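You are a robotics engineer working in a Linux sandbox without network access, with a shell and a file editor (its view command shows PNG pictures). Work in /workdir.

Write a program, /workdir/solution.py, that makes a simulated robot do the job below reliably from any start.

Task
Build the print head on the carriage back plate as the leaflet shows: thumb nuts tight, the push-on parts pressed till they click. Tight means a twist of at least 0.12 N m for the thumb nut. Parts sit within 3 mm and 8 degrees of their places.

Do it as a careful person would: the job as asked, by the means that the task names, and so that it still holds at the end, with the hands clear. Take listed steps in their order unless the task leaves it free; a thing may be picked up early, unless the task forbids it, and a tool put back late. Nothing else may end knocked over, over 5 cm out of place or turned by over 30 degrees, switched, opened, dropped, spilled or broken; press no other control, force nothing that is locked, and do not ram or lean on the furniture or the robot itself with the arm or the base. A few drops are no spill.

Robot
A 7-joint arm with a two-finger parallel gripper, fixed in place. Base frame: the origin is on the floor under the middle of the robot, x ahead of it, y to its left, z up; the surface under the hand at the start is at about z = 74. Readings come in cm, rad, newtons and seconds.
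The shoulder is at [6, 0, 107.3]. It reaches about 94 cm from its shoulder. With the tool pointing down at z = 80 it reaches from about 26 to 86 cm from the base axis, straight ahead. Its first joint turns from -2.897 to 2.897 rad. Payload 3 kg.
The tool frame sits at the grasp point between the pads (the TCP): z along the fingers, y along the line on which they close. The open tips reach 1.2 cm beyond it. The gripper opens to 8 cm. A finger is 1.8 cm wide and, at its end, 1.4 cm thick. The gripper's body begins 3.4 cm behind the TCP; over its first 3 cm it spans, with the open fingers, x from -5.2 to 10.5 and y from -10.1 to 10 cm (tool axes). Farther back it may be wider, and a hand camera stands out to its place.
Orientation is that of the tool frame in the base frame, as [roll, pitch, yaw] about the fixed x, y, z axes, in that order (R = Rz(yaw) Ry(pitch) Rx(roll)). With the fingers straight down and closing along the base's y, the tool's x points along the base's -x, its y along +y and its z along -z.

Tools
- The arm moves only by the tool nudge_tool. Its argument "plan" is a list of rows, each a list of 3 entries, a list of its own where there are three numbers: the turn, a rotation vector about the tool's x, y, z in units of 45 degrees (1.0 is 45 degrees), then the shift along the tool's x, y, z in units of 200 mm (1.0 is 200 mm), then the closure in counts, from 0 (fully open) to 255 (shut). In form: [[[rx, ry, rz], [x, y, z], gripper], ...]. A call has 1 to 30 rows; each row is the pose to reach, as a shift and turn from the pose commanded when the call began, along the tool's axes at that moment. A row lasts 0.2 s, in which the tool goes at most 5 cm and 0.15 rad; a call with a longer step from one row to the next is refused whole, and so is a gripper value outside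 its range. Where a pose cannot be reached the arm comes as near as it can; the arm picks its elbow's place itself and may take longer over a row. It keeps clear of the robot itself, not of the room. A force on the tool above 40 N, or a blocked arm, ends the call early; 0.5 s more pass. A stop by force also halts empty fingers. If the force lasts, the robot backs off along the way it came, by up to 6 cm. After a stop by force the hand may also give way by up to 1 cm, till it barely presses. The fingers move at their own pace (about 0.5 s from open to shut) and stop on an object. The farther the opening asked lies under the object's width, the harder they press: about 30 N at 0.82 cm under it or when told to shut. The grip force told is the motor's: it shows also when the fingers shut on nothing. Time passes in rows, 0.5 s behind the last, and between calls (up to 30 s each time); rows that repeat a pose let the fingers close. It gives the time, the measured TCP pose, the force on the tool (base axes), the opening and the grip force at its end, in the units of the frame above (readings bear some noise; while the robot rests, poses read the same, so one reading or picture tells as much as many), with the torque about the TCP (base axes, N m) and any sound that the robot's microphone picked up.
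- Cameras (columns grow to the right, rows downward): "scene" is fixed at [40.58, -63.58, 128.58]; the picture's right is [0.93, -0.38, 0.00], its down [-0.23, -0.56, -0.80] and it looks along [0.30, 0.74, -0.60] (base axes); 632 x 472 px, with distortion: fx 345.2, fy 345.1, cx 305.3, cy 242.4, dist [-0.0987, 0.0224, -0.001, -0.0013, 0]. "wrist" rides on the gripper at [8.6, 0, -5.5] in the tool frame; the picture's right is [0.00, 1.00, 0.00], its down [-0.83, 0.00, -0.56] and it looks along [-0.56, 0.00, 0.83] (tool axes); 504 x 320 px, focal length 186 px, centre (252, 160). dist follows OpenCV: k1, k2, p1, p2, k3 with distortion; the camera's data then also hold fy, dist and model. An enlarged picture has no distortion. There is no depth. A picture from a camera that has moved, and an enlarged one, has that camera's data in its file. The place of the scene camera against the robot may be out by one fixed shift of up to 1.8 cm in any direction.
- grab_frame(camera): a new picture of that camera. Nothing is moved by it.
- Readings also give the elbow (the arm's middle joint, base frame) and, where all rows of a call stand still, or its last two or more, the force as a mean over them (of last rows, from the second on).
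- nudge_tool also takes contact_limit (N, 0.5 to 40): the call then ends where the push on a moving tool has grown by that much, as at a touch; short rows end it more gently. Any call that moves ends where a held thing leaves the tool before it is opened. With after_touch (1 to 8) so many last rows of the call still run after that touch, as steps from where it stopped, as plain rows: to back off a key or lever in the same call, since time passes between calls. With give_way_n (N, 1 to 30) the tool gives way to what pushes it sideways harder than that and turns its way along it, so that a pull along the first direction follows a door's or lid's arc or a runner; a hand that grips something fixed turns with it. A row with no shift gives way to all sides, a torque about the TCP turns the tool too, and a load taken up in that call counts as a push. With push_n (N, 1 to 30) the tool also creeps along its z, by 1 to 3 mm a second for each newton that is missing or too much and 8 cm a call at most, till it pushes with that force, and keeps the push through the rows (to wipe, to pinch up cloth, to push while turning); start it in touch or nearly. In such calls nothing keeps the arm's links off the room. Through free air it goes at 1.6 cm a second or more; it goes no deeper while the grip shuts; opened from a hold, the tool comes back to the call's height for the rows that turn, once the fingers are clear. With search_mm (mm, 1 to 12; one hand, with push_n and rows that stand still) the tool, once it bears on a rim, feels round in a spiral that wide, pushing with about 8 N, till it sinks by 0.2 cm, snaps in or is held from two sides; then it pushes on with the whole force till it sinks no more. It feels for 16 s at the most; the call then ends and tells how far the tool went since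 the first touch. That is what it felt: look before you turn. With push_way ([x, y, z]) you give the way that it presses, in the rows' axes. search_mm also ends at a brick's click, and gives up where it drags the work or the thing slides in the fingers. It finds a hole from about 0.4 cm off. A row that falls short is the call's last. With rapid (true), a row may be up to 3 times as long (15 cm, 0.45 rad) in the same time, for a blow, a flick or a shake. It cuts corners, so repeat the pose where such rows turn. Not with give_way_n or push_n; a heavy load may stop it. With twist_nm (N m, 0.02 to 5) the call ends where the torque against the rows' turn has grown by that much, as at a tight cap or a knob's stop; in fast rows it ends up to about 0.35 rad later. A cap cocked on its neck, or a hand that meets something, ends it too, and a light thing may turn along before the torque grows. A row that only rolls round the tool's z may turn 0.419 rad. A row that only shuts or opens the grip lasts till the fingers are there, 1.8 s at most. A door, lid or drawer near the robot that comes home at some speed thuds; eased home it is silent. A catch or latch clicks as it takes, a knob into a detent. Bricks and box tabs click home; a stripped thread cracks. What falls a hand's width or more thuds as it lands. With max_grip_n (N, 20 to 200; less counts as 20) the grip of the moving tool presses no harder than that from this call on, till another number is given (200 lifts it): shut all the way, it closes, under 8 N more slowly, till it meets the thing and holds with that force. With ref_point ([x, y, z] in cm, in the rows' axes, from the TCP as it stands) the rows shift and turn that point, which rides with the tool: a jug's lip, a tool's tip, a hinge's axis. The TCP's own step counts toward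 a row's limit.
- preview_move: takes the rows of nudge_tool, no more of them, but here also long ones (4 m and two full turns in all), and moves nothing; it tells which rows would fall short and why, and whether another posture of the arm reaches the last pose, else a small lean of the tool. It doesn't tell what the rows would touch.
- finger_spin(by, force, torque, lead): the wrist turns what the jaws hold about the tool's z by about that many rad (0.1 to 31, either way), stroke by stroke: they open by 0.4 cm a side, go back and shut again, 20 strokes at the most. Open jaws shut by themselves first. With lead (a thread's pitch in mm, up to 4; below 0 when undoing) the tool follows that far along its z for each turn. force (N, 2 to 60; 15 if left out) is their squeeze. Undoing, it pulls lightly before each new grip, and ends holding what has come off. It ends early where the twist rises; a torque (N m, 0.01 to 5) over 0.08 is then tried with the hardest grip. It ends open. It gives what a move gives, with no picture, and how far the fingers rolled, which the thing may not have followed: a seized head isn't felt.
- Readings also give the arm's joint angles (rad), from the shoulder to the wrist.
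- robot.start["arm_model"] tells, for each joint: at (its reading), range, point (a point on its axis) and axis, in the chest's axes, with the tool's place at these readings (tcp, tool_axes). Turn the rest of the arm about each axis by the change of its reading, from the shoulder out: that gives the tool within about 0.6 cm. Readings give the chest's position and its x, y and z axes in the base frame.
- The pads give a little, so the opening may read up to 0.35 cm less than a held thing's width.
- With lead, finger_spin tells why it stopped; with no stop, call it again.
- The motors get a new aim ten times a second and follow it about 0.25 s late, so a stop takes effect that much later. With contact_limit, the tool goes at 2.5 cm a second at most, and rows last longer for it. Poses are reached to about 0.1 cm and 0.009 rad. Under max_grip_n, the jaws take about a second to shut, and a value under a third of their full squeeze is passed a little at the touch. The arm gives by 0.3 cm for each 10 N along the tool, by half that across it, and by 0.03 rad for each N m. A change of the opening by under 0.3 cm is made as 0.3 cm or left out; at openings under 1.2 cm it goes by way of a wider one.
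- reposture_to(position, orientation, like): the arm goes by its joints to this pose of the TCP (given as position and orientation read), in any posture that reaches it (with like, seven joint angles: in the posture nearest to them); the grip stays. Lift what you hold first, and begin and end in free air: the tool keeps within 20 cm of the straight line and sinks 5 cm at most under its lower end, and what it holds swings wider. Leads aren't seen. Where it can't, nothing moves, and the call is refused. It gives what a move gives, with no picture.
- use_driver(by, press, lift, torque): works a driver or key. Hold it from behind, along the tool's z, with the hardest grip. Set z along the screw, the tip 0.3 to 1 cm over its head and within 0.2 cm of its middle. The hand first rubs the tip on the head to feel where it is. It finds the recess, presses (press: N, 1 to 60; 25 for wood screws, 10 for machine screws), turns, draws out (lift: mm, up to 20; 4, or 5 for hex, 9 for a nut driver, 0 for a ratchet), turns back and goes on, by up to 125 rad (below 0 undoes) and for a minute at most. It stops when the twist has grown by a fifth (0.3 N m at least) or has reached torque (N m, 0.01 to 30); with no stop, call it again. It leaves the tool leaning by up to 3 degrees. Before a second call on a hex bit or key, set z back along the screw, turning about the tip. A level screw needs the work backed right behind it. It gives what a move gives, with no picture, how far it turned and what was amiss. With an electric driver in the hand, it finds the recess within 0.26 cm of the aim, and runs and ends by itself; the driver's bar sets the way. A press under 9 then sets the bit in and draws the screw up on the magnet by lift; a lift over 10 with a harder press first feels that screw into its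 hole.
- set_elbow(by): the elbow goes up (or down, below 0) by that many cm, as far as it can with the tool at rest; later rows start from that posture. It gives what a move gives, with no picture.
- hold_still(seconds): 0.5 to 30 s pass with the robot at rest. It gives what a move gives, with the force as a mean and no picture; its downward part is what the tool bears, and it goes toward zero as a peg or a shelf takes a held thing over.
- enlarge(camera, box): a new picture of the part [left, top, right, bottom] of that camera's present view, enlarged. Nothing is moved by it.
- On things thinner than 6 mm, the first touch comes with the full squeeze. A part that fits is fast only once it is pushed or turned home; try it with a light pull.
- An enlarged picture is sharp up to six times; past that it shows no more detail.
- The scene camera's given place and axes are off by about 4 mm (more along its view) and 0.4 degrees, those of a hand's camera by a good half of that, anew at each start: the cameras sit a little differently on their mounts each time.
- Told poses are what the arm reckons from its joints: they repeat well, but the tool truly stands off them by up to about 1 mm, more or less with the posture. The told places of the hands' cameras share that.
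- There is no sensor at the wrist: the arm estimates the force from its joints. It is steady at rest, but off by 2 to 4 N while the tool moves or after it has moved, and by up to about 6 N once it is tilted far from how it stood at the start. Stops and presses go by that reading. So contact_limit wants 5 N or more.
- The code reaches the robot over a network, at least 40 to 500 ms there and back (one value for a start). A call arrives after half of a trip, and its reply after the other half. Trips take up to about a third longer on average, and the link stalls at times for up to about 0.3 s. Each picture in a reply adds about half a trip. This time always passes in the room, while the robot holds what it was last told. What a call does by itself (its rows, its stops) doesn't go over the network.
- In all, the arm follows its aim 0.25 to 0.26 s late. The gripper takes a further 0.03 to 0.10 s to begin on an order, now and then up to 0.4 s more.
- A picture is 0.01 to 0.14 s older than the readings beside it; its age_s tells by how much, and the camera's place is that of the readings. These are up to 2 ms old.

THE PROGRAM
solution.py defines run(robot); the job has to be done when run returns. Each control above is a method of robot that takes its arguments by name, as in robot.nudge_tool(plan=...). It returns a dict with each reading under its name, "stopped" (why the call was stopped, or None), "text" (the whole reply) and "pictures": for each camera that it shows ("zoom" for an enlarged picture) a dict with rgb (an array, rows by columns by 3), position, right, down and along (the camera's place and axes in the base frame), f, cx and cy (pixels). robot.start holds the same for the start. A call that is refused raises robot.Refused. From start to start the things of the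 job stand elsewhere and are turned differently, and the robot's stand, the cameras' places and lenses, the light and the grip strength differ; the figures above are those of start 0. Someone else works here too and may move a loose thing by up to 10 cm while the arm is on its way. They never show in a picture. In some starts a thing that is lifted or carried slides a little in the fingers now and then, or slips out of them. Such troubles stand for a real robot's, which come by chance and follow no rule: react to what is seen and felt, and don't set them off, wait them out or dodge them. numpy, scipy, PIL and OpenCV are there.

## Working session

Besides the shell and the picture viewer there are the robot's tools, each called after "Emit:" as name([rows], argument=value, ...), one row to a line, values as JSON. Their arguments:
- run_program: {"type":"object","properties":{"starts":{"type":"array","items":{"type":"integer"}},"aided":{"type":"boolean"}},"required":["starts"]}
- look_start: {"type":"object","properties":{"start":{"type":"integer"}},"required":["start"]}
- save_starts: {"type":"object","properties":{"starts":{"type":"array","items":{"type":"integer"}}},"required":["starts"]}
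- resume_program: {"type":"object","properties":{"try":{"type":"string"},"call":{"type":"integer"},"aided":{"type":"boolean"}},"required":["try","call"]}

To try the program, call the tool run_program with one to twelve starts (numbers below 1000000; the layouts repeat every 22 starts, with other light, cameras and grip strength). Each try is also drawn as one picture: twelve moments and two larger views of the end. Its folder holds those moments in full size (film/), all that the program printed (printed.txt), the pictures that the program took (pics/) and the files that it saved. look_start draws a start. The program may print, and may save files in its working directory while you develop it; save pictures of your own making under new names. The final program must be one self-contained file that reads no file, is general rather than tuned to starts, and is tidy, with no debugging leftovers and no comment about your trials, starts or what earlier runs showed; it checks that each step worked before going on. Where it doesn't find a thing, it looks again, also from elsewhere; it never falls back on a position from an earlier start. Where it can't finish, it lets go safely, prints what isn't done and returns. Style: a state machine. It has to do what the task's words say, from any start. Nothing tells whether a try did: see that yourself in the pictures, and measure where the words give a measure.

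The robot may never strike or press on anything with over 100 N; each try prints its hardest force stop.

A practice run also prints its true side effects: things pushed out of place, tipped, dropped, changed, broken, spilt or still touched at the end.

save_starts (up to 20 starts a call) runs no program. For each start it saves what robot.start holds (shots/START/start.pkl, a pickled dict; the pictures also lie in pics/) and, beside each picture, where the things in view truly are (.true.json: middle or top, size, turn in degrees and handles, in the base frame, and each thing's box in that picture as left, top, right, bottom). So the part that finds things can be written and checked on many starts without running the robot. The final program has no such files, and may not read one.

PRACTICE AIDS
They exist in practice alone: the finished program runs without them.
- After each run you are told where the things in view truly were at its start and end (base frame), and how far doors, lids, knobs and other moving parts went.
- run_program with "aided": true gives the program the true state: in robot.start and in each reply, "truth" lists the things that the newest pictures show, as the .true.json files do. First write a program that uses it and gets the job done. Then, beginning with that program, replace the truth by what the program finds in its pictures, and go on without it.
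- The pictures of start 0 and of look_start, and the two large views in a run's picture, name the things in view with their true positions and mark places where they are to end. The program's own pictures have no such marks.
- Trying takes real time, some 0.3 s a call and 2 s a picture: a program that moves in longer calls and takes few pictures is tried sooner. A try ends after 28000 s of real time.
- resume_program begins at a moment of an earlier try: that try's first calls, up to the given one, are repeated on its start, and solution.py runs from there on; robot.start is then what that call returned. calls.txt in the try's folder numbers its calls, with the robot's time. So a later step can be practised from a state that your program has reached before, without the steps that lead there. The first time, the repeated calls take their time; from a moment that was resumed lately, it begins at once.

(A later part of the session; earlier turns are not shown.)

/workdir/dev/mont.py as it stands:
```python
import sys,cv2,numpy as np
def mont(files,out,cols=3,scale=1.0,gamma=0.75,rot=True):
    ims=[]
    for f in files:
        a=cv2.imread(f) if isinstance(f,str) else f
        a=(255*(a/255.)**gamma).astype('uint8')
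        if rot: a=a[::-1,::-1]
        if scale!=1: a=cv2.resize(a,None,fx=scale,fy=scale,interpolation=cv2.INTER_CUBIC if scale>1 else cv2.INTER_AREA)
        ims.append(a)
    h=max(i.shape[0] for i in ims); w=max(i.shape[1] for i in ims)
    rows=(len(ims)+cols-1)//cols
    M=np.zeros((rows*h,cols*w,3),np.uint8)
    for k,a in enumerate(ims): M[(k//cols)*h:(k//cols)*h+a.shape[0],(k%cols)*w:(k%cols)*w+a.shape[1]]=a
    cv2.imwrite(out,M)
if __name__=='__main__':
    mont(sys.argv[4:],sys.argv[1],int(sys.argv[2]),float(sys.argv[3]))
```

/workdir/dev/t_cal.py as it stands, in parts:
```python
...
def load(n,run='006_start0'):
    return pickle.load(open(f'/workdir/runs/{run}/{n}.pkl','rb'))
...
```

```bash
cd /workdir; cat src/d_fit.py; cat dev/tools.py; cat dev/t_cal.py; cat dev/base.py
```

```text
# ----------------------------------------------------------------------------------------------
# Pictures, and fitting shapes to the edges in them
# ----------------------------------------------------------------------------------------------


def camera_pose(data):
    left, _, right = np.linalg.svd(np.array([data["right"], data["down"], data["along"]]).T)
    frame = pose(data["position"])
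    frame[:3, :3] = left @ right
    return frame


def sample(image, pixels):
    pixels = np.asarray(pixels, np.float32)
    return cv2.remap(image, pixels[..., 0], pixels[..., 1], cv2.INTER_LINEAR, borderMode=cv2.BORDER_REPLICATE)


class Picture:
    """A picture of the hand camera; blockers are (shape, camera_from_shape) of things known to be in view."""

    def __init__(self, data, tool, mount, blockers=()):
        self.rgb = np.asarray(data["rgb"])
        self.focal = data["f"]
        self.centre = np.array([data["cx"], data["cy"]]) - 0.5
        self.size = np.array(self.rgb.shape[1::-1])
        self.tool = tool
        self.camera = tool @ mount
        self.blockers = list(blockers)

    @cached_property
    def gradients(self):
        tone = cv2.GaussianBlur(np.sqrt(self.rgb.astype(np.float32) + 8), (0, 0), 1.0)
        slopes = [cv2.Sobel(tone, cv2.CV_32F, dx, 1 - dx, scale=1 / 8) for dx in (1, 0)]
        grain = np.median(np.linalg.norm(slopes[0], axis=2)) + 0.004
        return [slope / grain for slope in slopes]

    def pixels(self, points):
        """Pixels of points that are given in the camera's frame."""
        return self.centre + self.focal * points[..., :2] / np.maximum(points[..., 2:], 0.1)

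    def project(self, points):
        return self.pixels(apply(inverse(self.camera), points))

    def inside(self, pixels, margin=0):
        return ((pixels >= margin) & (pixels <= self.size - 1 - margin)).all(axis=-1)

    def onto_level(self, pixels, height):
        """Where the rays through the pixels meet a level plane."""
        flat = (np.asarray(pixels, float) - self.centre) / self.focal
        rays = np.concatenate([flat, np.ones_like(flat[..., :1])], axis=-1) @ self.camera[:3, :3].T
        return self.camera[:3, 3] + rays * (height - self.camera[2, 3]) / np.minimum(rays[..., 2:], -1e-3)

    def visible_edges(self, shape, frame):
        """The shape's edge points in view, with their pixels and normals; frame is camera_from_shape."""
        eye = inverse(frame)[:3, 3]
        points, tangents = shape.edges_from(eye)
        pixels = self.pixels(apply(frame, points))
        along = self.pixels(apply(frame, points + 0.01 * tangents)) - pixels
        keep = self.inside(pixels, 3) & (np.linalg.norm(along, axis=1) > 0.002 * self.focal / norm(eye))
        keep[keep] = ~shape.hides(points[keep], eye)
        for blocker, place in self.blockers:
            if blocker is not shape:
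                back = inverse(place)
                keep[keep] = ~blocker.hides(apply(back @ frame, points[keep]), back[:3, 3], blocker.margin)
        return points[keep], pixels[keep], unit(along[keep])[:, ::-1] * (1, -1)

    def edge_strength(self, pixels, normals):
        """How much the picture changes across the given directions and not along them, in units of its grain."""
        right, down = (sample(slope, pixels) for slope in self.gradients)
        nx, ny = normals[..., :1], normals[..., 1:]
        across = np.linalg.norm(right * nx + down * ny, axis=-1)
        return np.maximum(across - 0.6 * np.linalg.norm(down * nx - right * ny, axis=-1), 0)

    def nearest_edges(self, pixels, normals, reach):
        """Offset along each normal to the likeliest edge within reach, and the weight that it deserves."""
        steps = np.arange(-math.ceil(reach) - 1, math.ceil(reach) + 2, dtype=np.float32)
        strength = self.edge_strength(pixels[:, None] + steps[:, None] * normals[:, None], normals[:, None])
        before, middle, after = strength[:, :-2], strength[:, 1:-1], strength[:, 2:]
        peaks = (middle >= before) & (middle > after) & (middle > WEAKEST_EDGE)
        score = peaks * np.sqrt(np.minimum(middle, 40)) * np.exp(-((steps[1:-1] / reach) ** 2))
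        rows, best = np.arange(len(pixels)), score.argmax(axis=1)
        before, middle, after = before[rows, best], middle[rows, best], after[rows, best]
        offsets = steps[1:-1][best] + 0.5 * (after - before) / np.maximum(2 * middle - before - after, 1e-6)
        found = peaks[rows, best]
        return np.where(found, offsets, 0), found * middle**2 / (middle**2 + (2 * WEAKEST_EDGE) ** 2)


WEAKEST_EDGE = 2.5


@dataclass
class Fit:
    state: np.ndarray
    spread: np.ndarray
    shares: list
    counts: list
    frame: np.ndarray = None

    @property
    def share(self):
        """The part of all edge points in view that lie on an edge of their picture."""
        return float(np.dot(self.shares, self.counts) / max(sum(self.counts), 1))


def fit_edges(sights, frames_of, spreads, start=None, reaches=(10, 7, 5, 3, 2, 2)):
    """Finds the state that lays each (picture, shape) of sights on its edges.

    frames_of(state) gives camera_from_shape for each sight; spreads tell how far from zero the state is expected.
    """
    spreads = np.asarray(spreads, float)
    state = np.zeros(len(spreads)) if start is None else np.array(start, float)
    for reach in reaches:
        matches = []
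        for (picture, shape), frame in zip(sights, frames_of(state)):
            points, pixels, normals = picture.visible_edges(shape, frame)
            offsets, weights = picture.nearest_edges(pixels, normals, reach) if len(points) else (np.zeros(0),) * 2
            matches.append((points, normals, (pixels * normals).sum(axis=1) + offsets, weights))

        def misfits(trial):
            return [
                (picture.pixels(apply(frame, points)) * normals).sum(axis=1) - goals
                for (picture, _), frame, (points, normals, goals, _) in zip(sights, frames_of(trial), matches)
            ]

        misfit = np.concatenate(misfits(state))
        trust = np.concatenate([match[3] for match in matches])
        slopes = np.stack([np.concatenate(misfits(state + step)) - misfit for step in np.eye(len(state)) * 1e-4], 1) / 1e-4
        step = np.zeros(len(state))
        for scale in (0.7, 0.5, 0.35, 0.3):
            weights = trust / (1 + ((misfit + slopes @ step) / (scale * reach)) ** 2) ** 2 / PIXEL_SPREAD**2
            normal = slopes.T @ (slopes * weights[:, None]) + np.diag(spreads**-2)
            step = -np.linalg.solve(normal, slopes.T @ (weights * misfit) + state / spreads**2)
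        state = state + step
    hits = [(np.abs(misfit) < 1.2) & (match[3] > 0) for misfit, match in zip(misfits(state), matches)]
    shares = [float(hit.mean()) if len(hit) else 0.0 for hit in hits]
    return Fit(state, np.sqrt(np.diag(np.linalg.inv(normal))), shares, [len(hit) for hit in hits])


PIXEL_SPREAD = 1.5
import pickle,sys,glob,os,time
sys.path.insert(0,'/workdir/dev')
from mont import mont
def use(*names):
    g=sys._getframe(1).f_globals
    for n in names:
        f=glob.glob(f'/workdir/src/{n}_*.py')[0]
        exec(compile(open(f).read(),f,'exec'),g)
def overlay(pic,items,scale=2,crop=None):
    import cv2,numpy as np
    im=cv2.resize((255*(pic.rgb[...,::-1]/255.)**0.75).astype('uint8'),None,fx=scale,fy=scale,interpolation=cv2.INTER_CUBIC)
    for shape,frame in items:
        pts,px,n=pic.visible_edges(shape,frame)
        if not len(pts): continue
        off,w=pic.nearest_edges(px,n,2)
        for p,o,ww in zip(px,off,w):
            c=(0,255,0) if (ww>0 and abs(o)<1.2) else (255,0,255)
            cv2.circle(im,tuple(int(round(((v+0.5)*scale-0.5)*16)) for v in p),14,c,-1,cv2.LINE_AA,4)
    return im
from tools import *
use('a','b','d')
def load(n,run='006_start0'):
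    return pickle.load(open(f'/workdir/runs/{run}/{n}.pkl','rb'))
st=pickle.load(open('/workdir/shots/0/start.pkl','rb'))
T0=pose(st['position']); T0[:3,:3]=Rotation.from_euler('xyz',st['orientation']).as_matrix()
told=inverse(T0)@camera_pose(st['pictures']['wrist'])
def pic(n,mount=told,run='006_start0'):
    d=load(n,run); return Picture(d,camera_pose(d)@inverse(told),mount)
def rings(rs,z):
    s=Shape()
    for r in rs: s.circle(Z*z,r)
    return s
def sq(h,holes,z):
    s=Shape(); s.outline(rectangle(span(2),span(2),z))
    for x in(-1.6,1.6):
        for y in(-1.6,1.6): s.circle(np.array([x,y,z]),holes)
    return s
if __name__=='__main__':
    fan=sq(1,0.2,1.0); fan.circle(Z*1.0,0.8)
    things=dict(wheel=(rings([.26,.4,.66,.8],1.0),[63.9+.1,29.5-.1,74],0),nut=(rings([.28,1.0],1.25),[61.05,35.7,74],0),spacer=(rings([.26,.58],1.0),[50.25,25.6,74],0),
       guard=(sq(.8,.2,.8),[40.7,18.15,74],-84),fan=(fan,[69.1,4.0,74],12))
    sights=[];idx=[]
    for i,(n,(s,P,yaw)) in enumerate(things.items()):
        for k in range(3): sights.append((pic(f'{n}{k}'),s)); idx.append(i)
    F=[pose(P,Z*math.radians(y)) for s,P,y in things.values()]
    def fr(x):
        m=nudged(told,x[:6])
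        return [inverse(p.tool@m)@nudged(F[i],np.r_[x[6+4*i:9+4*i],0,0,x[9+4*i]]) for (p,s),i in zip(sights,idx)]
    f=fit_edges(sights,fr,[.2,.2,.05,.005,.005,.005]+[.3,.3,.2,.1]*5,reaches=(12,10,7,5,3,2,2))
    print(f.state[:6].round(4),f.spread[:6].round(4)); print(f.state[6:].reshape(-1,4).round(3)); print(np.round(f.shares,2))
    print(nudged(told,f.state[:6]))
    np.save('/workdir/dev/mount0.npy',nudged(told,f.state[:6]))
    mont([overlay(p,[(s,T)],1.2) for (p,s),T in zip(sights,fr(f.state))],'/workdir/pics/a.png',3,gamma=1)
import math, time
import numpy as np
import cv2
from scipy.spatial.transform import Rotation as Rot

def rpy2R(o):
    return Rot.from_euler('xyz', o).as_matrix()

def downR(yaw, tilt=0.0):
    """fingers down; yaw=0: tool x along -base x.  tilt>0 leans the fingers toward +x (forward)"""
    R0 = np.diag([-1., 1., -1.])
    return Rot.from_euler('z', yaw).as_matrix() @ Rot.from_euler('y', -tilt).as_matrix() @ R0

class Arm:
    def __init__(s, robot):
        s.r = robot
        s.last = robot.start
        s.p = np.array(robot.start['position'], float)
        s.R = rpy2R(robot.start['orientation'])
        s.g = 0
    def upd(s, r):
        s.last = r
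        s.p = np.array(r['position'], float)
        s.R = rpy2R(r['orientation'])
        return r
    def goto(s, p, R=None, g=None, step=4.5, rstep=0.14, **kw):
        p = np.array(p, float)
        R = s.R if R is None else R
        if g is not None: s.g = g
        while True:
            d = s.R.T @ (p - s.p)
            rv = Rot.from_matrix(s.R.T @ R).as_rotvec()
            n = max(1, int(math.ceil(np.linalg.norm(d) / step)), int(math.ceil(np.linalg.norm(rv) / rstep)))
            m = min(n, 30)
            plan = [[list(rv * k / n / (math.pi / 4)), list(d * k / n / 20), s.g] for k in range(1, m + 1)]
            r = s.upd(s.r.nudge_tool(plan=plan, **kw))
            if m == n or r['stopped']:
                return r

def save(name, pic):
    import pickle
    cv2.imwrite(name + '.png', pic['rgb'][..., ::-1])
    pickle.dump(pic, open(name + '.pkl', 'wb'))

def mosaic(robot, box, z=6):
    """stitch enlarged tiles of the wrist view; returns a picture dict"""
    w, h = 504 / z, 320 / z
    l, t, r, b = box
    nx, ny = int(math.ceil((r - l) / w - 1e-6)), int(math.ceil((b - t) / h - 1e-6))
    out = np.zeros((ny * 320, nx * 504, 3), np.uint8)
    ref = None
    for j in range(ny):
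        for i in range(nx):
            p = robot.enlarge(camera='wrist', box=[l + i * w, t + j * h, l + (i + 1) * w, t + (j + 1) * h])['pictures']['zoom']
            if ref is None: ref = dict(p)
            s = ref['f'] / p['f']
            M = np.array([[s, 0, ref['cx'] - s * p['cx']], [0, s, ref['cy'] - s * p['cy']]])
            cv2.warpAffine(p['rgb'], M, (out.shape[1], out.shape[0]), dst=out, borderMode=cv2.BORDER_TRANSPARENT, flags=cv2.INTER_NEAREST)
    ref['rgb'] = out
    return ref

class Eye:
    def __init__(s, robot, arm):
        s.r, s.a = robot, arm
        w = robot.start['pictures']['wrist']
        R = rpy2R(robot.start['orientation'])
        s.c = R.T @ (w['position'] - np.array(robot.start['position']))
        s.Rc = R.T @ np.array([w['right'], w['down'], w['along']]).T
        s.f, s.cx, s.cy = w['f'], w['cx'], w['cy']
    def proj(s, P):
        q = s.Rc.T @ (s.a.R.T @ (np.array(P) - s.a.p) - s.c)
        return s.cx + s.f * q[0] / q[2], s.cy + s.f * q[1] / q[2], q[2]
    def zoom(s, P, size):
        u, v, d = s.proj(P)
        h = max(320 / 6, s.f * size / d); w = h * 504 / 320
        u = np.clip(u, w / 2, 504 - w / 2); v = np.clip(v, h / 2, 320 - h / 2)
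        r = s.r.enlarge(camera='wrist', box=[u - w / 2, v - h / 2, u + w / 2, v + h / 2])
        p = r['pictures']['zoom']
        p['tcp'] = s.a.p.copy(); p['toolR'] = s.a.R.copy(); p['width'] = s.a.last['gripper_width']
        if 'truth' in r: p['truth'] = r['truth']
        return p
    def place_for(s, P, R, dist, ang):
        """TCP position that puts P at dist from the camera, on a ray ang (rad) off the tool z"""
        ray = np.array([-math.sin(ang), 0, math.cos(ang)])
        return np.array(P) - R @ (s.c + dist * ray)
```

```bash
cd /workdir; cat dev/t_dims.py; cat solution.py; cat dev/mont.py
```

```text
from t_ortho import *
COUNTS=None;CI=0
def _along(self,start,end):
    global CI
    c=max(2,round(norm(np.subtract(end,start))/self.spacing))
    if COUNTS is not None:
        if CI<len(COUNTS): c=COUNTS[CI]
        else: COUNTS.append(c)
        CI+=1
    return np.linspace(start,end,c+2)[1:-1]
Shape._along=_along
def circle(self,centre,radius,axis=Z):
    global CI
    c=max(20,round(2*math.pi*radius/self.spacing))
    if COUNTS is not None:
        if CI<len(COUNTS): c=COUNTS[CI]
        else: COUNTS.append(c)
        CI+=1
    sp=self._spokes(axis,c); self._add_edge(centre+radius*sp,np.cross(axis,sp))
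Shape.circle=circle
class NS(dict):
    __getattr__=dict.__getitem__
def measure(build,par,pics,frame,groups=None,free=(.2,.2,.03,0.002,0.002,.05),reaches=(10,8,6,4,3,2,2),sig=.15,scale=1.2,vs=.03):
    global COUNTS,CI
    names=[k for k in par if not k.startswith('_')]; n=len(names)
    groups=groups or list(range(len(pics))); ng=max(groups)+1
    s0=np.r_[[sig]*n,[max(v,1e-6) for v in free],[vs]*(3*ng)]; x=np.zeros(len(s0))
    def mk(x): return build(NS({**{k.lstrip('_'):v for k,v in par.items()},**{k:par[k]+x[i] for i,k in enumerate(names)}}))
    def frs(x): return [inverse(shift(*x[n+6+3*g:n+9+3*g])@p.camera)@nudged(frame,x[n:n+6]) for p,g in zip(pics,groups)]
    def allpts(x):
        global CI
        CI=0; s=mk(x); return s,[s.edges_from(inverse(T)[:3,3])[0] for T in frs(x)]
    for reach in reaches:
        COUNTS=[]; s,P=allpts(x); keepC=COUNTS; COUNTS=None; ms=[]
        for p,T,Q in zip(pics,frs(x),P):
            pts,px,nr=p.visible_edges(s,T)
            from scipy.spatial import cKDTree
            dd,idx=cKDTree(Q).query(pts)
            off,w=p.nearest_edges(px,nr,reach); ms.append((idx,nr,(px*nr).sum(1)+off,w*(dd<1e-6)))
        COUNTS=keepC
        def res(x):
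            _,P=allpts(x); return np.concatenate([(p.pixels(apply(T,Q[i]))*nr).sum(1)-g for p,T,Q,(i,nr,g,w) in zip(pics,frs(x),P,ms)])
        r=res(x); J=np.stack([res(x+d)-r for d in np.eye(len(x))*1e-4],1)/1e-4; w0=np.concatenate([m[3] for m in ms]); st=0*x
        for sc in(.7,.5,.35,.3):
            w=w0/(1+((r+J@st)/(sc*reach))**2)**2; N=J.T@(J*w[:,None])+np.diag(s0**-2); st=-np.linalg.solve(N,J.T@(w*r)+x/s0**2)
        x=x+st
    COUNTS=None; sd=np.sqrt(np.diag(np.linalg.inv(N)))
    print(' '.join(f'{k}={par[k]+x[i]:.3f}'+('?' if sd[i]>.025 else '') for i,k in enumerate(names)))
    Fr=nudged(frame,x[n:n+6]); print('  frame',Fr[:3,3].round(3),round(math.degrees(yaw_of(Fr)),2),x[n+3:n+5].round(4),'view shifts',np.abs(x[n+6:]).max().round(3))
    s=mk(x); return [overlay(p,[(s,T)],scale) for p,T in zip(pics,frs(x))]
r7='007_start0'
def plate(p):
    s=Shape(.2); s.box(span(p.w),span(p.d),(p.z0,p.z1))
    s.spacing=.07
    for g in(-1,1):
        s.circle(np.array([g*p.ax,p.ay,p.z1]),p.hr); s.circle(np.array([g*p.bx,p.by,p.z1]),p.hr)
        for x,y,h in((p.cx,p.cy,p.ch),(p.sx,p.sy,p.sh)):
            s.barrel((g*x,y,p.z1),(g*x,y,p.z1+h-p.pt),p.pr,rims=(True,False)); s.barrel((g*x,y,p.z1+h-p.pt),(g*x,y,p.z1+h),p.pr,end_radius=p.ptr,rims=(False,True),sides=False)
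        s.box(span(p.dr,g*p.dx),span(p.dr,p.dy),(p.z1,p.z1+p.dh-p.dt)); s.prism(rectangle(span(p.dr,g*p.dx),span(p.dr,p.dy),p.z1+p.dh-p.dt),rectangle(span(p.dtr,g*p.dx),span(p.dtr,p.dy),p.z1+p.dh))
        s.box((g*p.f0,g*p.f1),span(p.fd,p.fy),(p.z1,p.z1+p.fh-p.ft)); s.prism(rectangle((g*p.f0,g*p.f1),span(p.fd,p.fy),p.z1+p.fh-p.ft),rectangle((g*p.f2,g*p.f1),span(p.fd2,p.fy),p.z1+p.fh))
    return s
def jig(p):
    s=Shape(.25); s.box(span(p.w,p.jx),span(p.d,p.jy),(0,p.h0))
    s.box(span(p.ow,p.jx),span(p.od,p.jy),(p.h0,p.z1-.05),edges=False); s.outline(rectangle(span(p.ow,p.jx),span(p.od,p.jy),p.h1)); s.outline(rectangle(span(p.iw,p.jx),span(p.id,p.jy),p.h1))
    s.spacing=.08
    for g in(-1,1):
        for x,y in((p.ax,p.ay),(p.bx,p.by)):
            s.barrel((g*x,y,p.z1),(g*x,y,p.zt),p.r0,rims=(True,False)); s.barrel((g*x,y,p.zt),(g*x,y,p.top-p.ch),p.r,rims=(True,False)); s.barrel((g*x,y,p.top-p.ch),(g*x,y,p.top),p.r,end_radius=p.rt,rims=(False,True),sides=False)
        for h in(-1,1): s.circle(np.array([g*p.sx+p.jx,p.jy+h*p.sy,p.sz]),p.sr)
    return s
if __name__=='__main__' and sys.argv[1]=='plate':
    ims=measure(plate,dict(_w=6.8,d=4.9,z0=.6,z1=1.0,ax=4.6,ay=3.55,bx=5.6,by=-2.45,hr=.29,cx=1.72,cy=3.4,ch=1.2,sx=1.75,sy=.55,sh=1.2,pt=.25,pr=.25,ptr=.11,dr=.3,dx=2.75,dy=-3.25,dh=1.0,dt=.3,dtr=.13,f0=.65,f1=1.05,f2=.8,fd=.26,fd2=.13,fy=3.4,fh=1.8,ft=.3),
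       [pic(f'{n}{k}',M,r7) for n in('plate','peg0','peg2') for k in range(3)]+[pic('plate1',M),pic('plate2',M)],F(61.55,-7.8,74,-106.4),[0,1,2]*3+[3,4],free=(.2,.2,0,.002,.002,.05),reaches=(12,10,8,8,6,6,4,3,2,2))
    mont(ims[:9],'/workdir/pics/a.png',3,gamma=1)
if __name__=='__main__' and sys.argv[1]=='jig':
    ims=measure(jig,dict(w=8.8,d=5.2,jx=0,jy=.55,h0=.3,ow=7.37,od=4.77,iw=6.87,id=4.27,h1=1.05,_ax=4.6,_ay=3.55,bx=5.6,by=-2.45,z1=.9,zt=3.5,r0=.24,r=.25,top=5.0,ch=.2,rt=.17,sx=8.1,sy=4.0,sz=.45,sr=.35),
       [pic(f'jig{k}',M,r7) for k in range(5)]+[pic(f'stud{j}{k}',M,r7) for j in(0,1) for k in range(3)]+[pic('jig1',M)],F(60.56,16.48,74,-89.92),free=(.2,.2,0,.002,.002,.05),reaches=(6,6,4,3,2,2),sig=.3)
    mont(ims,'/workdir/pics/b.png',4,gamma=1,scale=.8)

def hot(p):
    s=Shape(.08); z=p.z
    s.box(span(p.bw),(p.b0,p.b1),(0,p.bh))
    for k in range(11):
        y=p.f0+k*p.fp; s.barrel((0,y,z),(0,y+p.ft,z),p.fr,sides=False)
    s.barrel((0,p.c0,z),(0,p.c1,z),p.cr); s.barrel((0,p.c1,z),(0,p.c2,z),p.nr,rims=(False,False)); s.barrel((0,p.c2,z),(0,p.c3,z),p.cr)
    s.barrel((0,p.e0,z),(0,p.e1,z),p.er,sides=False)
    s.barrel((0,p.n0,z),(0,p.b0,z),p.nzr,rims=(True,False))
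    return s
def clamp(p):
    s=Shape(.08)
    for g in(-1,1):
        s.box((g*p.i,g*p.w),span(p.t),(0,p.s1)); s.circle(np.array([g*p.hx,0,0]),p.hr)
    s.box(span(p.w),span(p.t),(p.s1,p.h)); s.box(span(p.i),span(p.rt),(p.s0,p.s1))
    return s
def duct(g):
  def f(p):
    s=Shape(.07); s.box(span(p.w),span(p.d),(0,p.h))
    s.prism([(g*p.w,y,z) for y,z in((p.y0,p.z0),(p.y1,p.z0),(p.y1,p.z1),(p.y0,p.z1))],[(g*p.tip,y,z) for y,z in((p.y2,p.z2),(p.y3,p.z2),(p.y3,p.z3),(p.y2,p.z3))])
    return s
  return f
def shroud(p):
    s=Shape(.1); s.box(span(p.w),span(p.d),(p.z0,p.z1)); s.circle(np.array([0,p.oy,p.z1]),p.r)
    for g in(-1,1):
        s.box((g*p.i,g*p.w),span(p.d),(0,p.z0))
        for h in(-1,1):
            s.barrel((g*p.px,h*p.py,p.z1),(g*p.px,h*p.py,p.top-.2),p.pr,rims=(True,False)); s.circle(np.array([g*p.px,h*p.py,p.top]),p.pt)
    return s
def wheel(p):
    s=Shape(.07); s.barrel((0,0,p.a),(0,0,p.b),p.R); s.barrel((0,0,p.b),(0,0,p.h),p.R,end_radius=p.rt,rims=(False,True),sides=False)
    for r in(p.r0,p.r1,p.r2,p.r3): s.circle(Z*p.h,r)
    return s
def tube(p):
    s=Shape(.07); s.barrel((0,0,0),(0,0,p.h),p.R); s.circle(Z*p.h,p.r); return s
def fan(p):
    s=Shape(.1); s.box(span(p.w),span(p.w),(0,p.h)); s.circle(Z*p.sz,p.sr); s.circle(Z*p.h,p.o)
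    for x in(-1,1):
        for y in(-1,1): s.circle(np.array([x*p.a,y*p.a,p.h]),p.hr)
    return s
def guard(p):
    s=Shape(.1); s.box(span(p.w),span(p.w),(0,p.h))
    for r in(p.r0,p.r1,p.r2,p.r3,p.r4): s.circle(Z*p.h,r)
    for x in(-1,1):
        for y in(-1,1): s.circle(np.array([x*p.a,y*p.a,p.h]),p.hr)
    return s
if __name__=='__main__' and sys.argv[1]=='rest':
    P=lambda n,r='006_start0':[pic(f'{n}{k}',M,r) for k in range(3)]
    fr=(.2,.2,0,.002,.002,.05); ims=[]
    ims+=measure(hot,dict(z=1.1,bw=1.1,b0=-3.6,b1=-2.35,bh=2.2,f0=-1.75,fp=.34,ft=.11,fr=1.1,c0=2.05,c1=2.45,_c2=3.05,c3=3.45,cr=.8,nr=.6,e0=4.05,e1=4.2,er=.5,n0=-3.9,nzr=.38),P('hot'),F(76.75,2.03,74,-21),free=fr,reaches=(6,5,4,3,2,2),sig=.08)
    ims+=measure(clamp,dict(i=1.15,w=2.25,t=.5,s0=1.75,s1=2.05,h=2.56,rt=.25,hx=1.68,hr=.3),P('clamp'),F(75.45,26.75,74.5,32)@shift(.08,1.33)@turn(X,math.pi/2),free=fr)
    D=dict(w=.75,d=1.1,h=2.2,y0=-1.1,y1=.15,z0=.3,z1=1.9,tip=1.8,y2=-.95,y3=-.3,z2=.8,z3=1.3)
    ims+=measure(duct(1),D,P('yel',r7),F(76.05,-10.55,74,-17)@shift(-.45,.03),free=fr,reaches=(14,12,10,8,6,4,3,2,2))
    ims+=measure(shroud,dict(w=2.25,d=2.0,z0=2.7,z1=3.0,oy=0,r=1.2,i=1.2,px=1.6,py=1.6,top=4.55,pr=.16,pt=.08),P('shroud'),F(76.55,17.35,74,-87),free=fr,reaches=(14,12,10,8,6,4,3,2,2))
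    mont(ims,'/workdir/pics/b.png',3,gamma=1); ims=[]
    ims+=measure(wheel,dict(a=.22,b=.78,h=1.0,R=1.2,rt=.97,r0=.26,r1=.4,r2=.66,r3=.8),P('wheel'),F(64,29.41,74,0),free=fr)
    ims+=measure(tube,dict(h=1.0,R=.6,r=.26),P('spacer'),F(50.24,25.6,74,0),free=fr)
    ims+=measure(tube,dict(h=1.3,R=1.0,r=.27),P('nut'),F(61.01,35.71,74,0),free=fr)
    ims+=measure(fan,dict(w=2,h=1.0,sz=1.0,sr=.8,o=1.8,a=1.6,hr=.2),P('fan'),F(69.14,4.11,74,12.2),free=fr)
    ims+=measure(guard,dict(w=2,h=.8,r0=.75,r1=.93,r2=1.25,r3=1.43,r4=1.8,a=1.6,hr=.2),P('guard'),F(40.665,18.2,74,-84),free=fr)
    mont(ims,'/workdir/pics/c.png',3,gamma=1)
import math
from dataclasses import dataclass, field
from functools import cached_property

import cv2
import numpy as np
from scipy import ndimage
from scipy.spatial import ConvexHull
from scipy.spatial.transform import Rotation

# ----------------------------------------------------------------------------------------------
# Rigid poses as 4 x 4 matrices; lengths in cm, angles in rad
# ----------------------------------------------------------------------------------------------

X, Y, Z = np.eye(3)


def pose(position=(0, 0, 0), rotvec=(0, 0, 0)):
    result = np.eye(4)
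    result[:3, :3] = cv2.Rodrigues(np.array(rotvec, float))[0]
    result[:3, 3] = position
    return result


def shift(x=0.0, y=0.0, z=0.0):
    return pose((x, y, z))


def turn(axis, angle):
    return pose(rotvec=axis * angle)


def inverse(frame):
    result = np.eye(4)
    result[:3, :3] = frame[:3, :3].T
    result[:3, 3] = -frame[:3, :3].T @ frame[:3, 3]
    return result


def apply(frame, points):
    return np.asarray(points, float) @ frame[:3, :3].T + frame[:3, 3]


def rotvec_of(frame):
    return Rotation.from_matrix(frame[:3, :3]).as_rotvec()


def yaw_of(frame):
    return math.atan2(frame[1, 0], frame[0, 0])


def wrap(angle, period=2 * math.pi):
    return (angle + period / 2) % period - period / 2


def unit(vectors):
    vectors = np.asarray(vectors, float)
    return vectors / np.maximum(np.linalg.norm(vectors, axis=-1, keepdims=True), 1e-12)


def norm(vector):
    return float(np.linalg.norm(vector))


def nudged(frame, twist):
    """The frame shifted by twist[:3] and turned about its own origin by twist[3:], both in the parent's axes."""
    result = pose(rotvec=twist[3:]) @ frame
    result[:3, 3] = frame[:3, 3] + twist[:3]
    return result


def twist_between(start, end):
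    return np.concatenate([end[:3, 3] - start[:3, 3], rotvec_of(end @ inverse(start))])

import pickle
def tp(r):
    T=pose(r['position']); T[:3,:3]=Rotation.from_euler('xyz',r['orientation']).as_matrix(); return T
class A:
    def __init__(s,robot): s.r=robot; s.cmd=tp(robot.start); s.g=0
    def rows(s,T,n=None,hold=0):
        d=inverse(s.cmd)@T; rv=rotvec_of(d); t=d[:3,3]
        n=n or max(1,math.ceil(norm(t)/4.5),math.ceil(norm(rv)/.14))
        return [[list(rv*min(k,n)/n/(math.pi/4)),list(t*min(k,n)/n/20),s.g] for k in range(1,n+1+hold)]
    def go(s,T,n=None,hold=0,**kw):
        s.last=s.r.nudge_tool(plan=s.rows(T,n,hold),**kw); s.T=tp(s.last); s.cmd=s.T if s.last['stopped'] else T
        return s.last
def run(robot):
    a=A(robot); D=pose(rotvec=Y*math.pi)
    def P(x,y,z,yaw,t): return shift(x,y,z)@turn(Z,yaw)@turn(Y,-math.radians(t))@D
    print({k:v for k,v in robot.preview_move(plan=a.rows(P(92,0,78,0,0),3)).items()})
    print(robot.preview_move(plan=a.rows(P(60,0,78,0,0),1))['text'])
    C=np.array([40.58,-63.58,128.58]); al=np.array([.3,.739,-.603]); q=C+al*48
    for k,yaw in enumerate([-0.385,-0.385+1.57]):
        a.go(P(q[0],q[1],q[2]-6,yaw,0))
        d=robot.enlarge(camera='scene',box=[165,90,445,300])['pictures']['zoom']; d['tool']=a.T; pickle.dump(d,open(f'hand{k}.pkl','wb')); cv2.imwrite(f'hand{k}.png',d['rgb'][...,::-1])
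    a.g=100
    first=True
    for yaw,tilts in ((0,(0,20,30,40,-40,-50,-60)),(1.57,(30,-45,-55,-65)),(-1.57,(30,-45,-55,-65)),(3.0,(30,-45,-55))):
        if yaw==3.0: a.go(P(44,-22,88,0,0)); a.go(P(44,-22,88,1.5,0))
        if yaw==-1.57: a.go(P(44,-22,88,0,0))
        for t in tilts:
            x=44 if not (yaw==0 and t>0 or yaw==3.0) else 52
            y=-22
            a.go(P(x,y,84,yaw,t)); r=a.go(P(x,y,74,yaw,t),contact_limit=7)
            if first: print(r['text']); first=False
            print(yaw,t,'z',round(a.T[2,3]-74,2),'tip model',round(1.2*math.cos(math.radians(t))+.9*abs(math.sin(math.radians(t))),2),r['wrist_torque'],str(r['stopped'])[:40],r['joint angles'])
            a.go(P(x,y,86,yaw,t))
import sys,cv2,numpy as np
def mont(files,out,cols=3,scale=1.0,gamma=0.75,rot=True):
    ims=[]
    for f in files:
        a=cv2.imread(f) if isinstance(f,str) else f
        a=(255*(a/255.)**gamma).astype('uint8')
        if rot: a=a[::-1,::-1]
        if scale!=1: a=cv2.resize(a,None,fx=scale,fy=scale,interpolation=cv2.INTER_CUBIC if scale>1 else cv2.INTER_AREA)
        ims.append(a)
    h=max(i.shape[0] for i in ims); w=max(i.shape[1] for i in ims)
    rows=(len(ims)+cols-1)//cols
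    M=np.zeros((rows*h,cols*w,3),np.uint8)
    for k,a in enumerate(ims): M[(k//cols)*h:(k//cols)*h+a.shape[0],(k%cols)*w:(k%cols)*w+a.shape[1]]=a
    cv2.imwrite(out,M)
if __name__=='__main__':
    mont(sys.argv[4:],sys.argv[1],int(sys.argv[2]),float(sys.argv[3]))
```

View /workdir/start0/pics/000_scene.png

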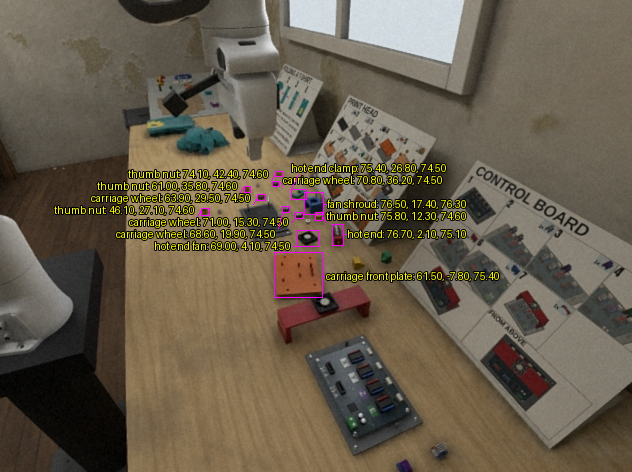

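View /workdir/start0/pics/000_wrist.png

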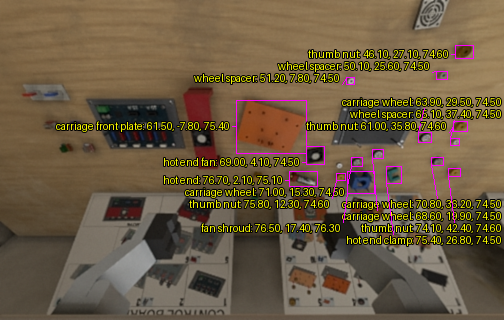

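```bash
cd /workdir; ls pics runs/007_start0 runs/005_start0 shots/3 shots/3/pics| head -150; python3 -c "
import json
print(json.dumps(json.load(open('shots/3/pics/000_scene.true.json')))[:3000])"
```

```text
pics:
a.png
b.png
c.png
m0.png
m1.png
m_scene0.png
m_scene1.png

runs/005_start0:
calls.txt
film
film.png
m0.pkl
m0.png
m1.pkl
m1.png
pics
printed.txt
solution.py
w0.pkl
w0.png
w1.pkl
w1.png

runs/007_start0:
calls.txt
film
film.png
fin00.pkl
fin00.png
fin01.pkl
fin01.png
fin10.pkl
fin10.png
fin11.pkl
fin11.png
fin20.pkl
fin20.png
fin21.pkl
fin21.png
fin30.pkl
fin30.png
fin31.pkl
fin31.png
gre0.pkl
gre0.png
gre1.pkl
gre1.png
gre2.pkl
gre2.png
jig0.pkl
jig0.png
jig1.pkl
jig1.png
jig2.pkl
jig2.png
jig3.pkl
jig3.png
jig4.pkl
jig4.png
peg00.pkl
peg00.png
peg01.pkl
peg01.png
peg02.pkl
peg02.png
peg10.pkl
peg10.png
peg11.pkl
peg11.png
peg12.pkl
peg12.png
peg20.pkl
peg20.png
peg21.pkl
peg21.png
peg22.pkl
peg22.png
pics
plate0.pkl
plate0.png
plate1.pkl
plate1.png
plate2.pkl
plate2.png
printed.txt
s0.pkl
s0.png
s1.pkl
s1.png
s2.pkl
s2.png
s3.pkl
s3.png
solution.py
stud00.pkl
stud00.png
stud01.pkl
stud01.png
stud02.pkl
stud02.png
stud10.pkl
stud10.png
stud11.pkl
stud11.png
stud12.pkl
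stud12.png
yel0.pkl
yel0.png
yel1.pkl
yel1.png
yel2.pkl
yel2.png

shots/3:
pics
start.pkl

shots/3/pics:
000_scene.json
000_scene.png
000_scene.true.json
000_wrist.json
000_wrist.png
000_wrist.true.json
{"time_s": 0.0, "things": [{"name": "carriage wheel", "centre": [25.0, 39.3, 74.5], "size": [2.4, 2.4, 1.0], "yaw": -51.0, "tilt": 0, "foot_top_z": [74.0, 75.0], "box": [271, 270, 278, 277]}, {"name": "carriage wheel", "centre": [27.3, 56.0, 74.5], "size": [2.4, 2.4, 1.0], "yaw": 80.0, "tilt": 0, "foot_top_z": [74.0, 75.0], "box": [283, 241, 290, 247]}, {"name": "carriage wheel", "centre": [21.2, 43.5, 74.5], "size": [2.4, 2.4, 1.0], "yaw": -123.0, "tilt": 0, "foot_top_z": [74.0, 75.0], "box": [261, 262, 268, 268]}, {"name": "carriage wheel", "centre": [30.8, 59.3, 74.5], "size": [2.4, 2.4, 1.0], "yaw": 135.0, "tilt": 0, "foot_top_z": [74.0, 75.0], "box": [293, 237, 301, 241]}, {"name": "carriage front plate", "centre": [50.2, 27.5, 75.4], "size": [13.6, 9.8, 2.8], "yaw": -60.0, "tilt": 0, "foot_top_z": [74.0, 76.8], "box": [330, 281, 386, 322]}, {"name": "hot end", "centre": [36.4, 30.5, 75.1], "size": [2.2, 8.3, 2.2], "yaw": -27.0, "tilt": 0, "foot_top_z": [74.0, 76.2], "box": [301, 281, 318, 302]}, {"name": "hot end fan", "centre": [34.9, 39.4, 74.5], "size": [4.0, 4.0, 1.0], "yaw": -46.0, "tilt": 0, "foot_top_z": [74.0, 75.0], "box": [297, 267, 315, 280]}, {"name": "thumb nut", "centre": [51.2, 41.5, 74.6], "size": [2.0, 2.0, 1.3], "yaw": -21.0, "tilt": 0, "foot_top_z": [74.0, 75.3], "box": [354, 267, 361, 273]}, {"name": "thumb nut", "centre": [30.3, 45.8, 74.6], "size": [2.0, 2.0, 1.3], "yaw": 47.0, "tilt": 0, "foot_top_z": [74.0, 75.3], "box": [290, 257, 296, 264]}, {"name": "thumb nut", "centre": [22.1, 51.6, 74.6], "size": [2.0, 2.0, 1.3], "yaw": -119.0, "tilt":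 0, "foot_top_z": [74.0, 75.3], "box": [267, 247, 273, 253]}, {"name": "hot end clamp", "centre": [39.8, 72.4, 74.5], "size": [4.5, 1.0, 2.6], "yaw": -92.0, "tilt": 90, "foot_top_z": [74.0, 75.0], "box": [318, 217, 326, 226]}, {"name": "fan shroud", "centre": [56.5, 58.4, 76.3], "size": [4.5, 4.0, 4.6], "yaw": 101.0, "tilt": 0, "foot_top_z": [74.0, 78.5], "box": [362, 230, 376, 247]}, {"name": "fan guard", "centre": [32.2, 81.6, 74.4], "size": [4.0, 4.0, 0.8], "yaw": 24.0, "tilt": 0, "foot_top_z": [74.0, 74.8], "box": [297, 206, 310, 215]}, {"name": "yellow air duct", "centre": [72.2, 44.5, 75.1], "size": [2.6, 2.2, 2.2], "yaw": -1.0, "tilt": 0, "foot_top_z": [74.0, 76.2], "box": [416, 260, 426, 270]}, {"name": "green air duct", "centre": [58.8, 41.8, 75.1], "size": [2.6, 2.2, 2.2], "yaw": 147.0, "tilt": 0, "foot_top_z": [74.0, 76.2], "box": [376, 264, 386, 274]}]}
```

```bash
cd /workdir; python3 -c "
import cv2
for n in ['pics/m0.png','pics/m1.png','runs/005_start0/m0.png','runs/005_start0/m1.png']: print(n,cv2.imread(n).shape)
"; python3 dev/mont.py pics/a.png 4 0.8 runs/007_start0/fin{00,01,10,11,20,21,30,31}.png
```

```text
pics/m0.png (1280, 2016, 3)
pics/m1.png (1280, 3024, 3)
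runs/005_start0/m0.png (1280, 2016, 3)
runs/005_start0/m1.png (1280, 3024, 3)
```

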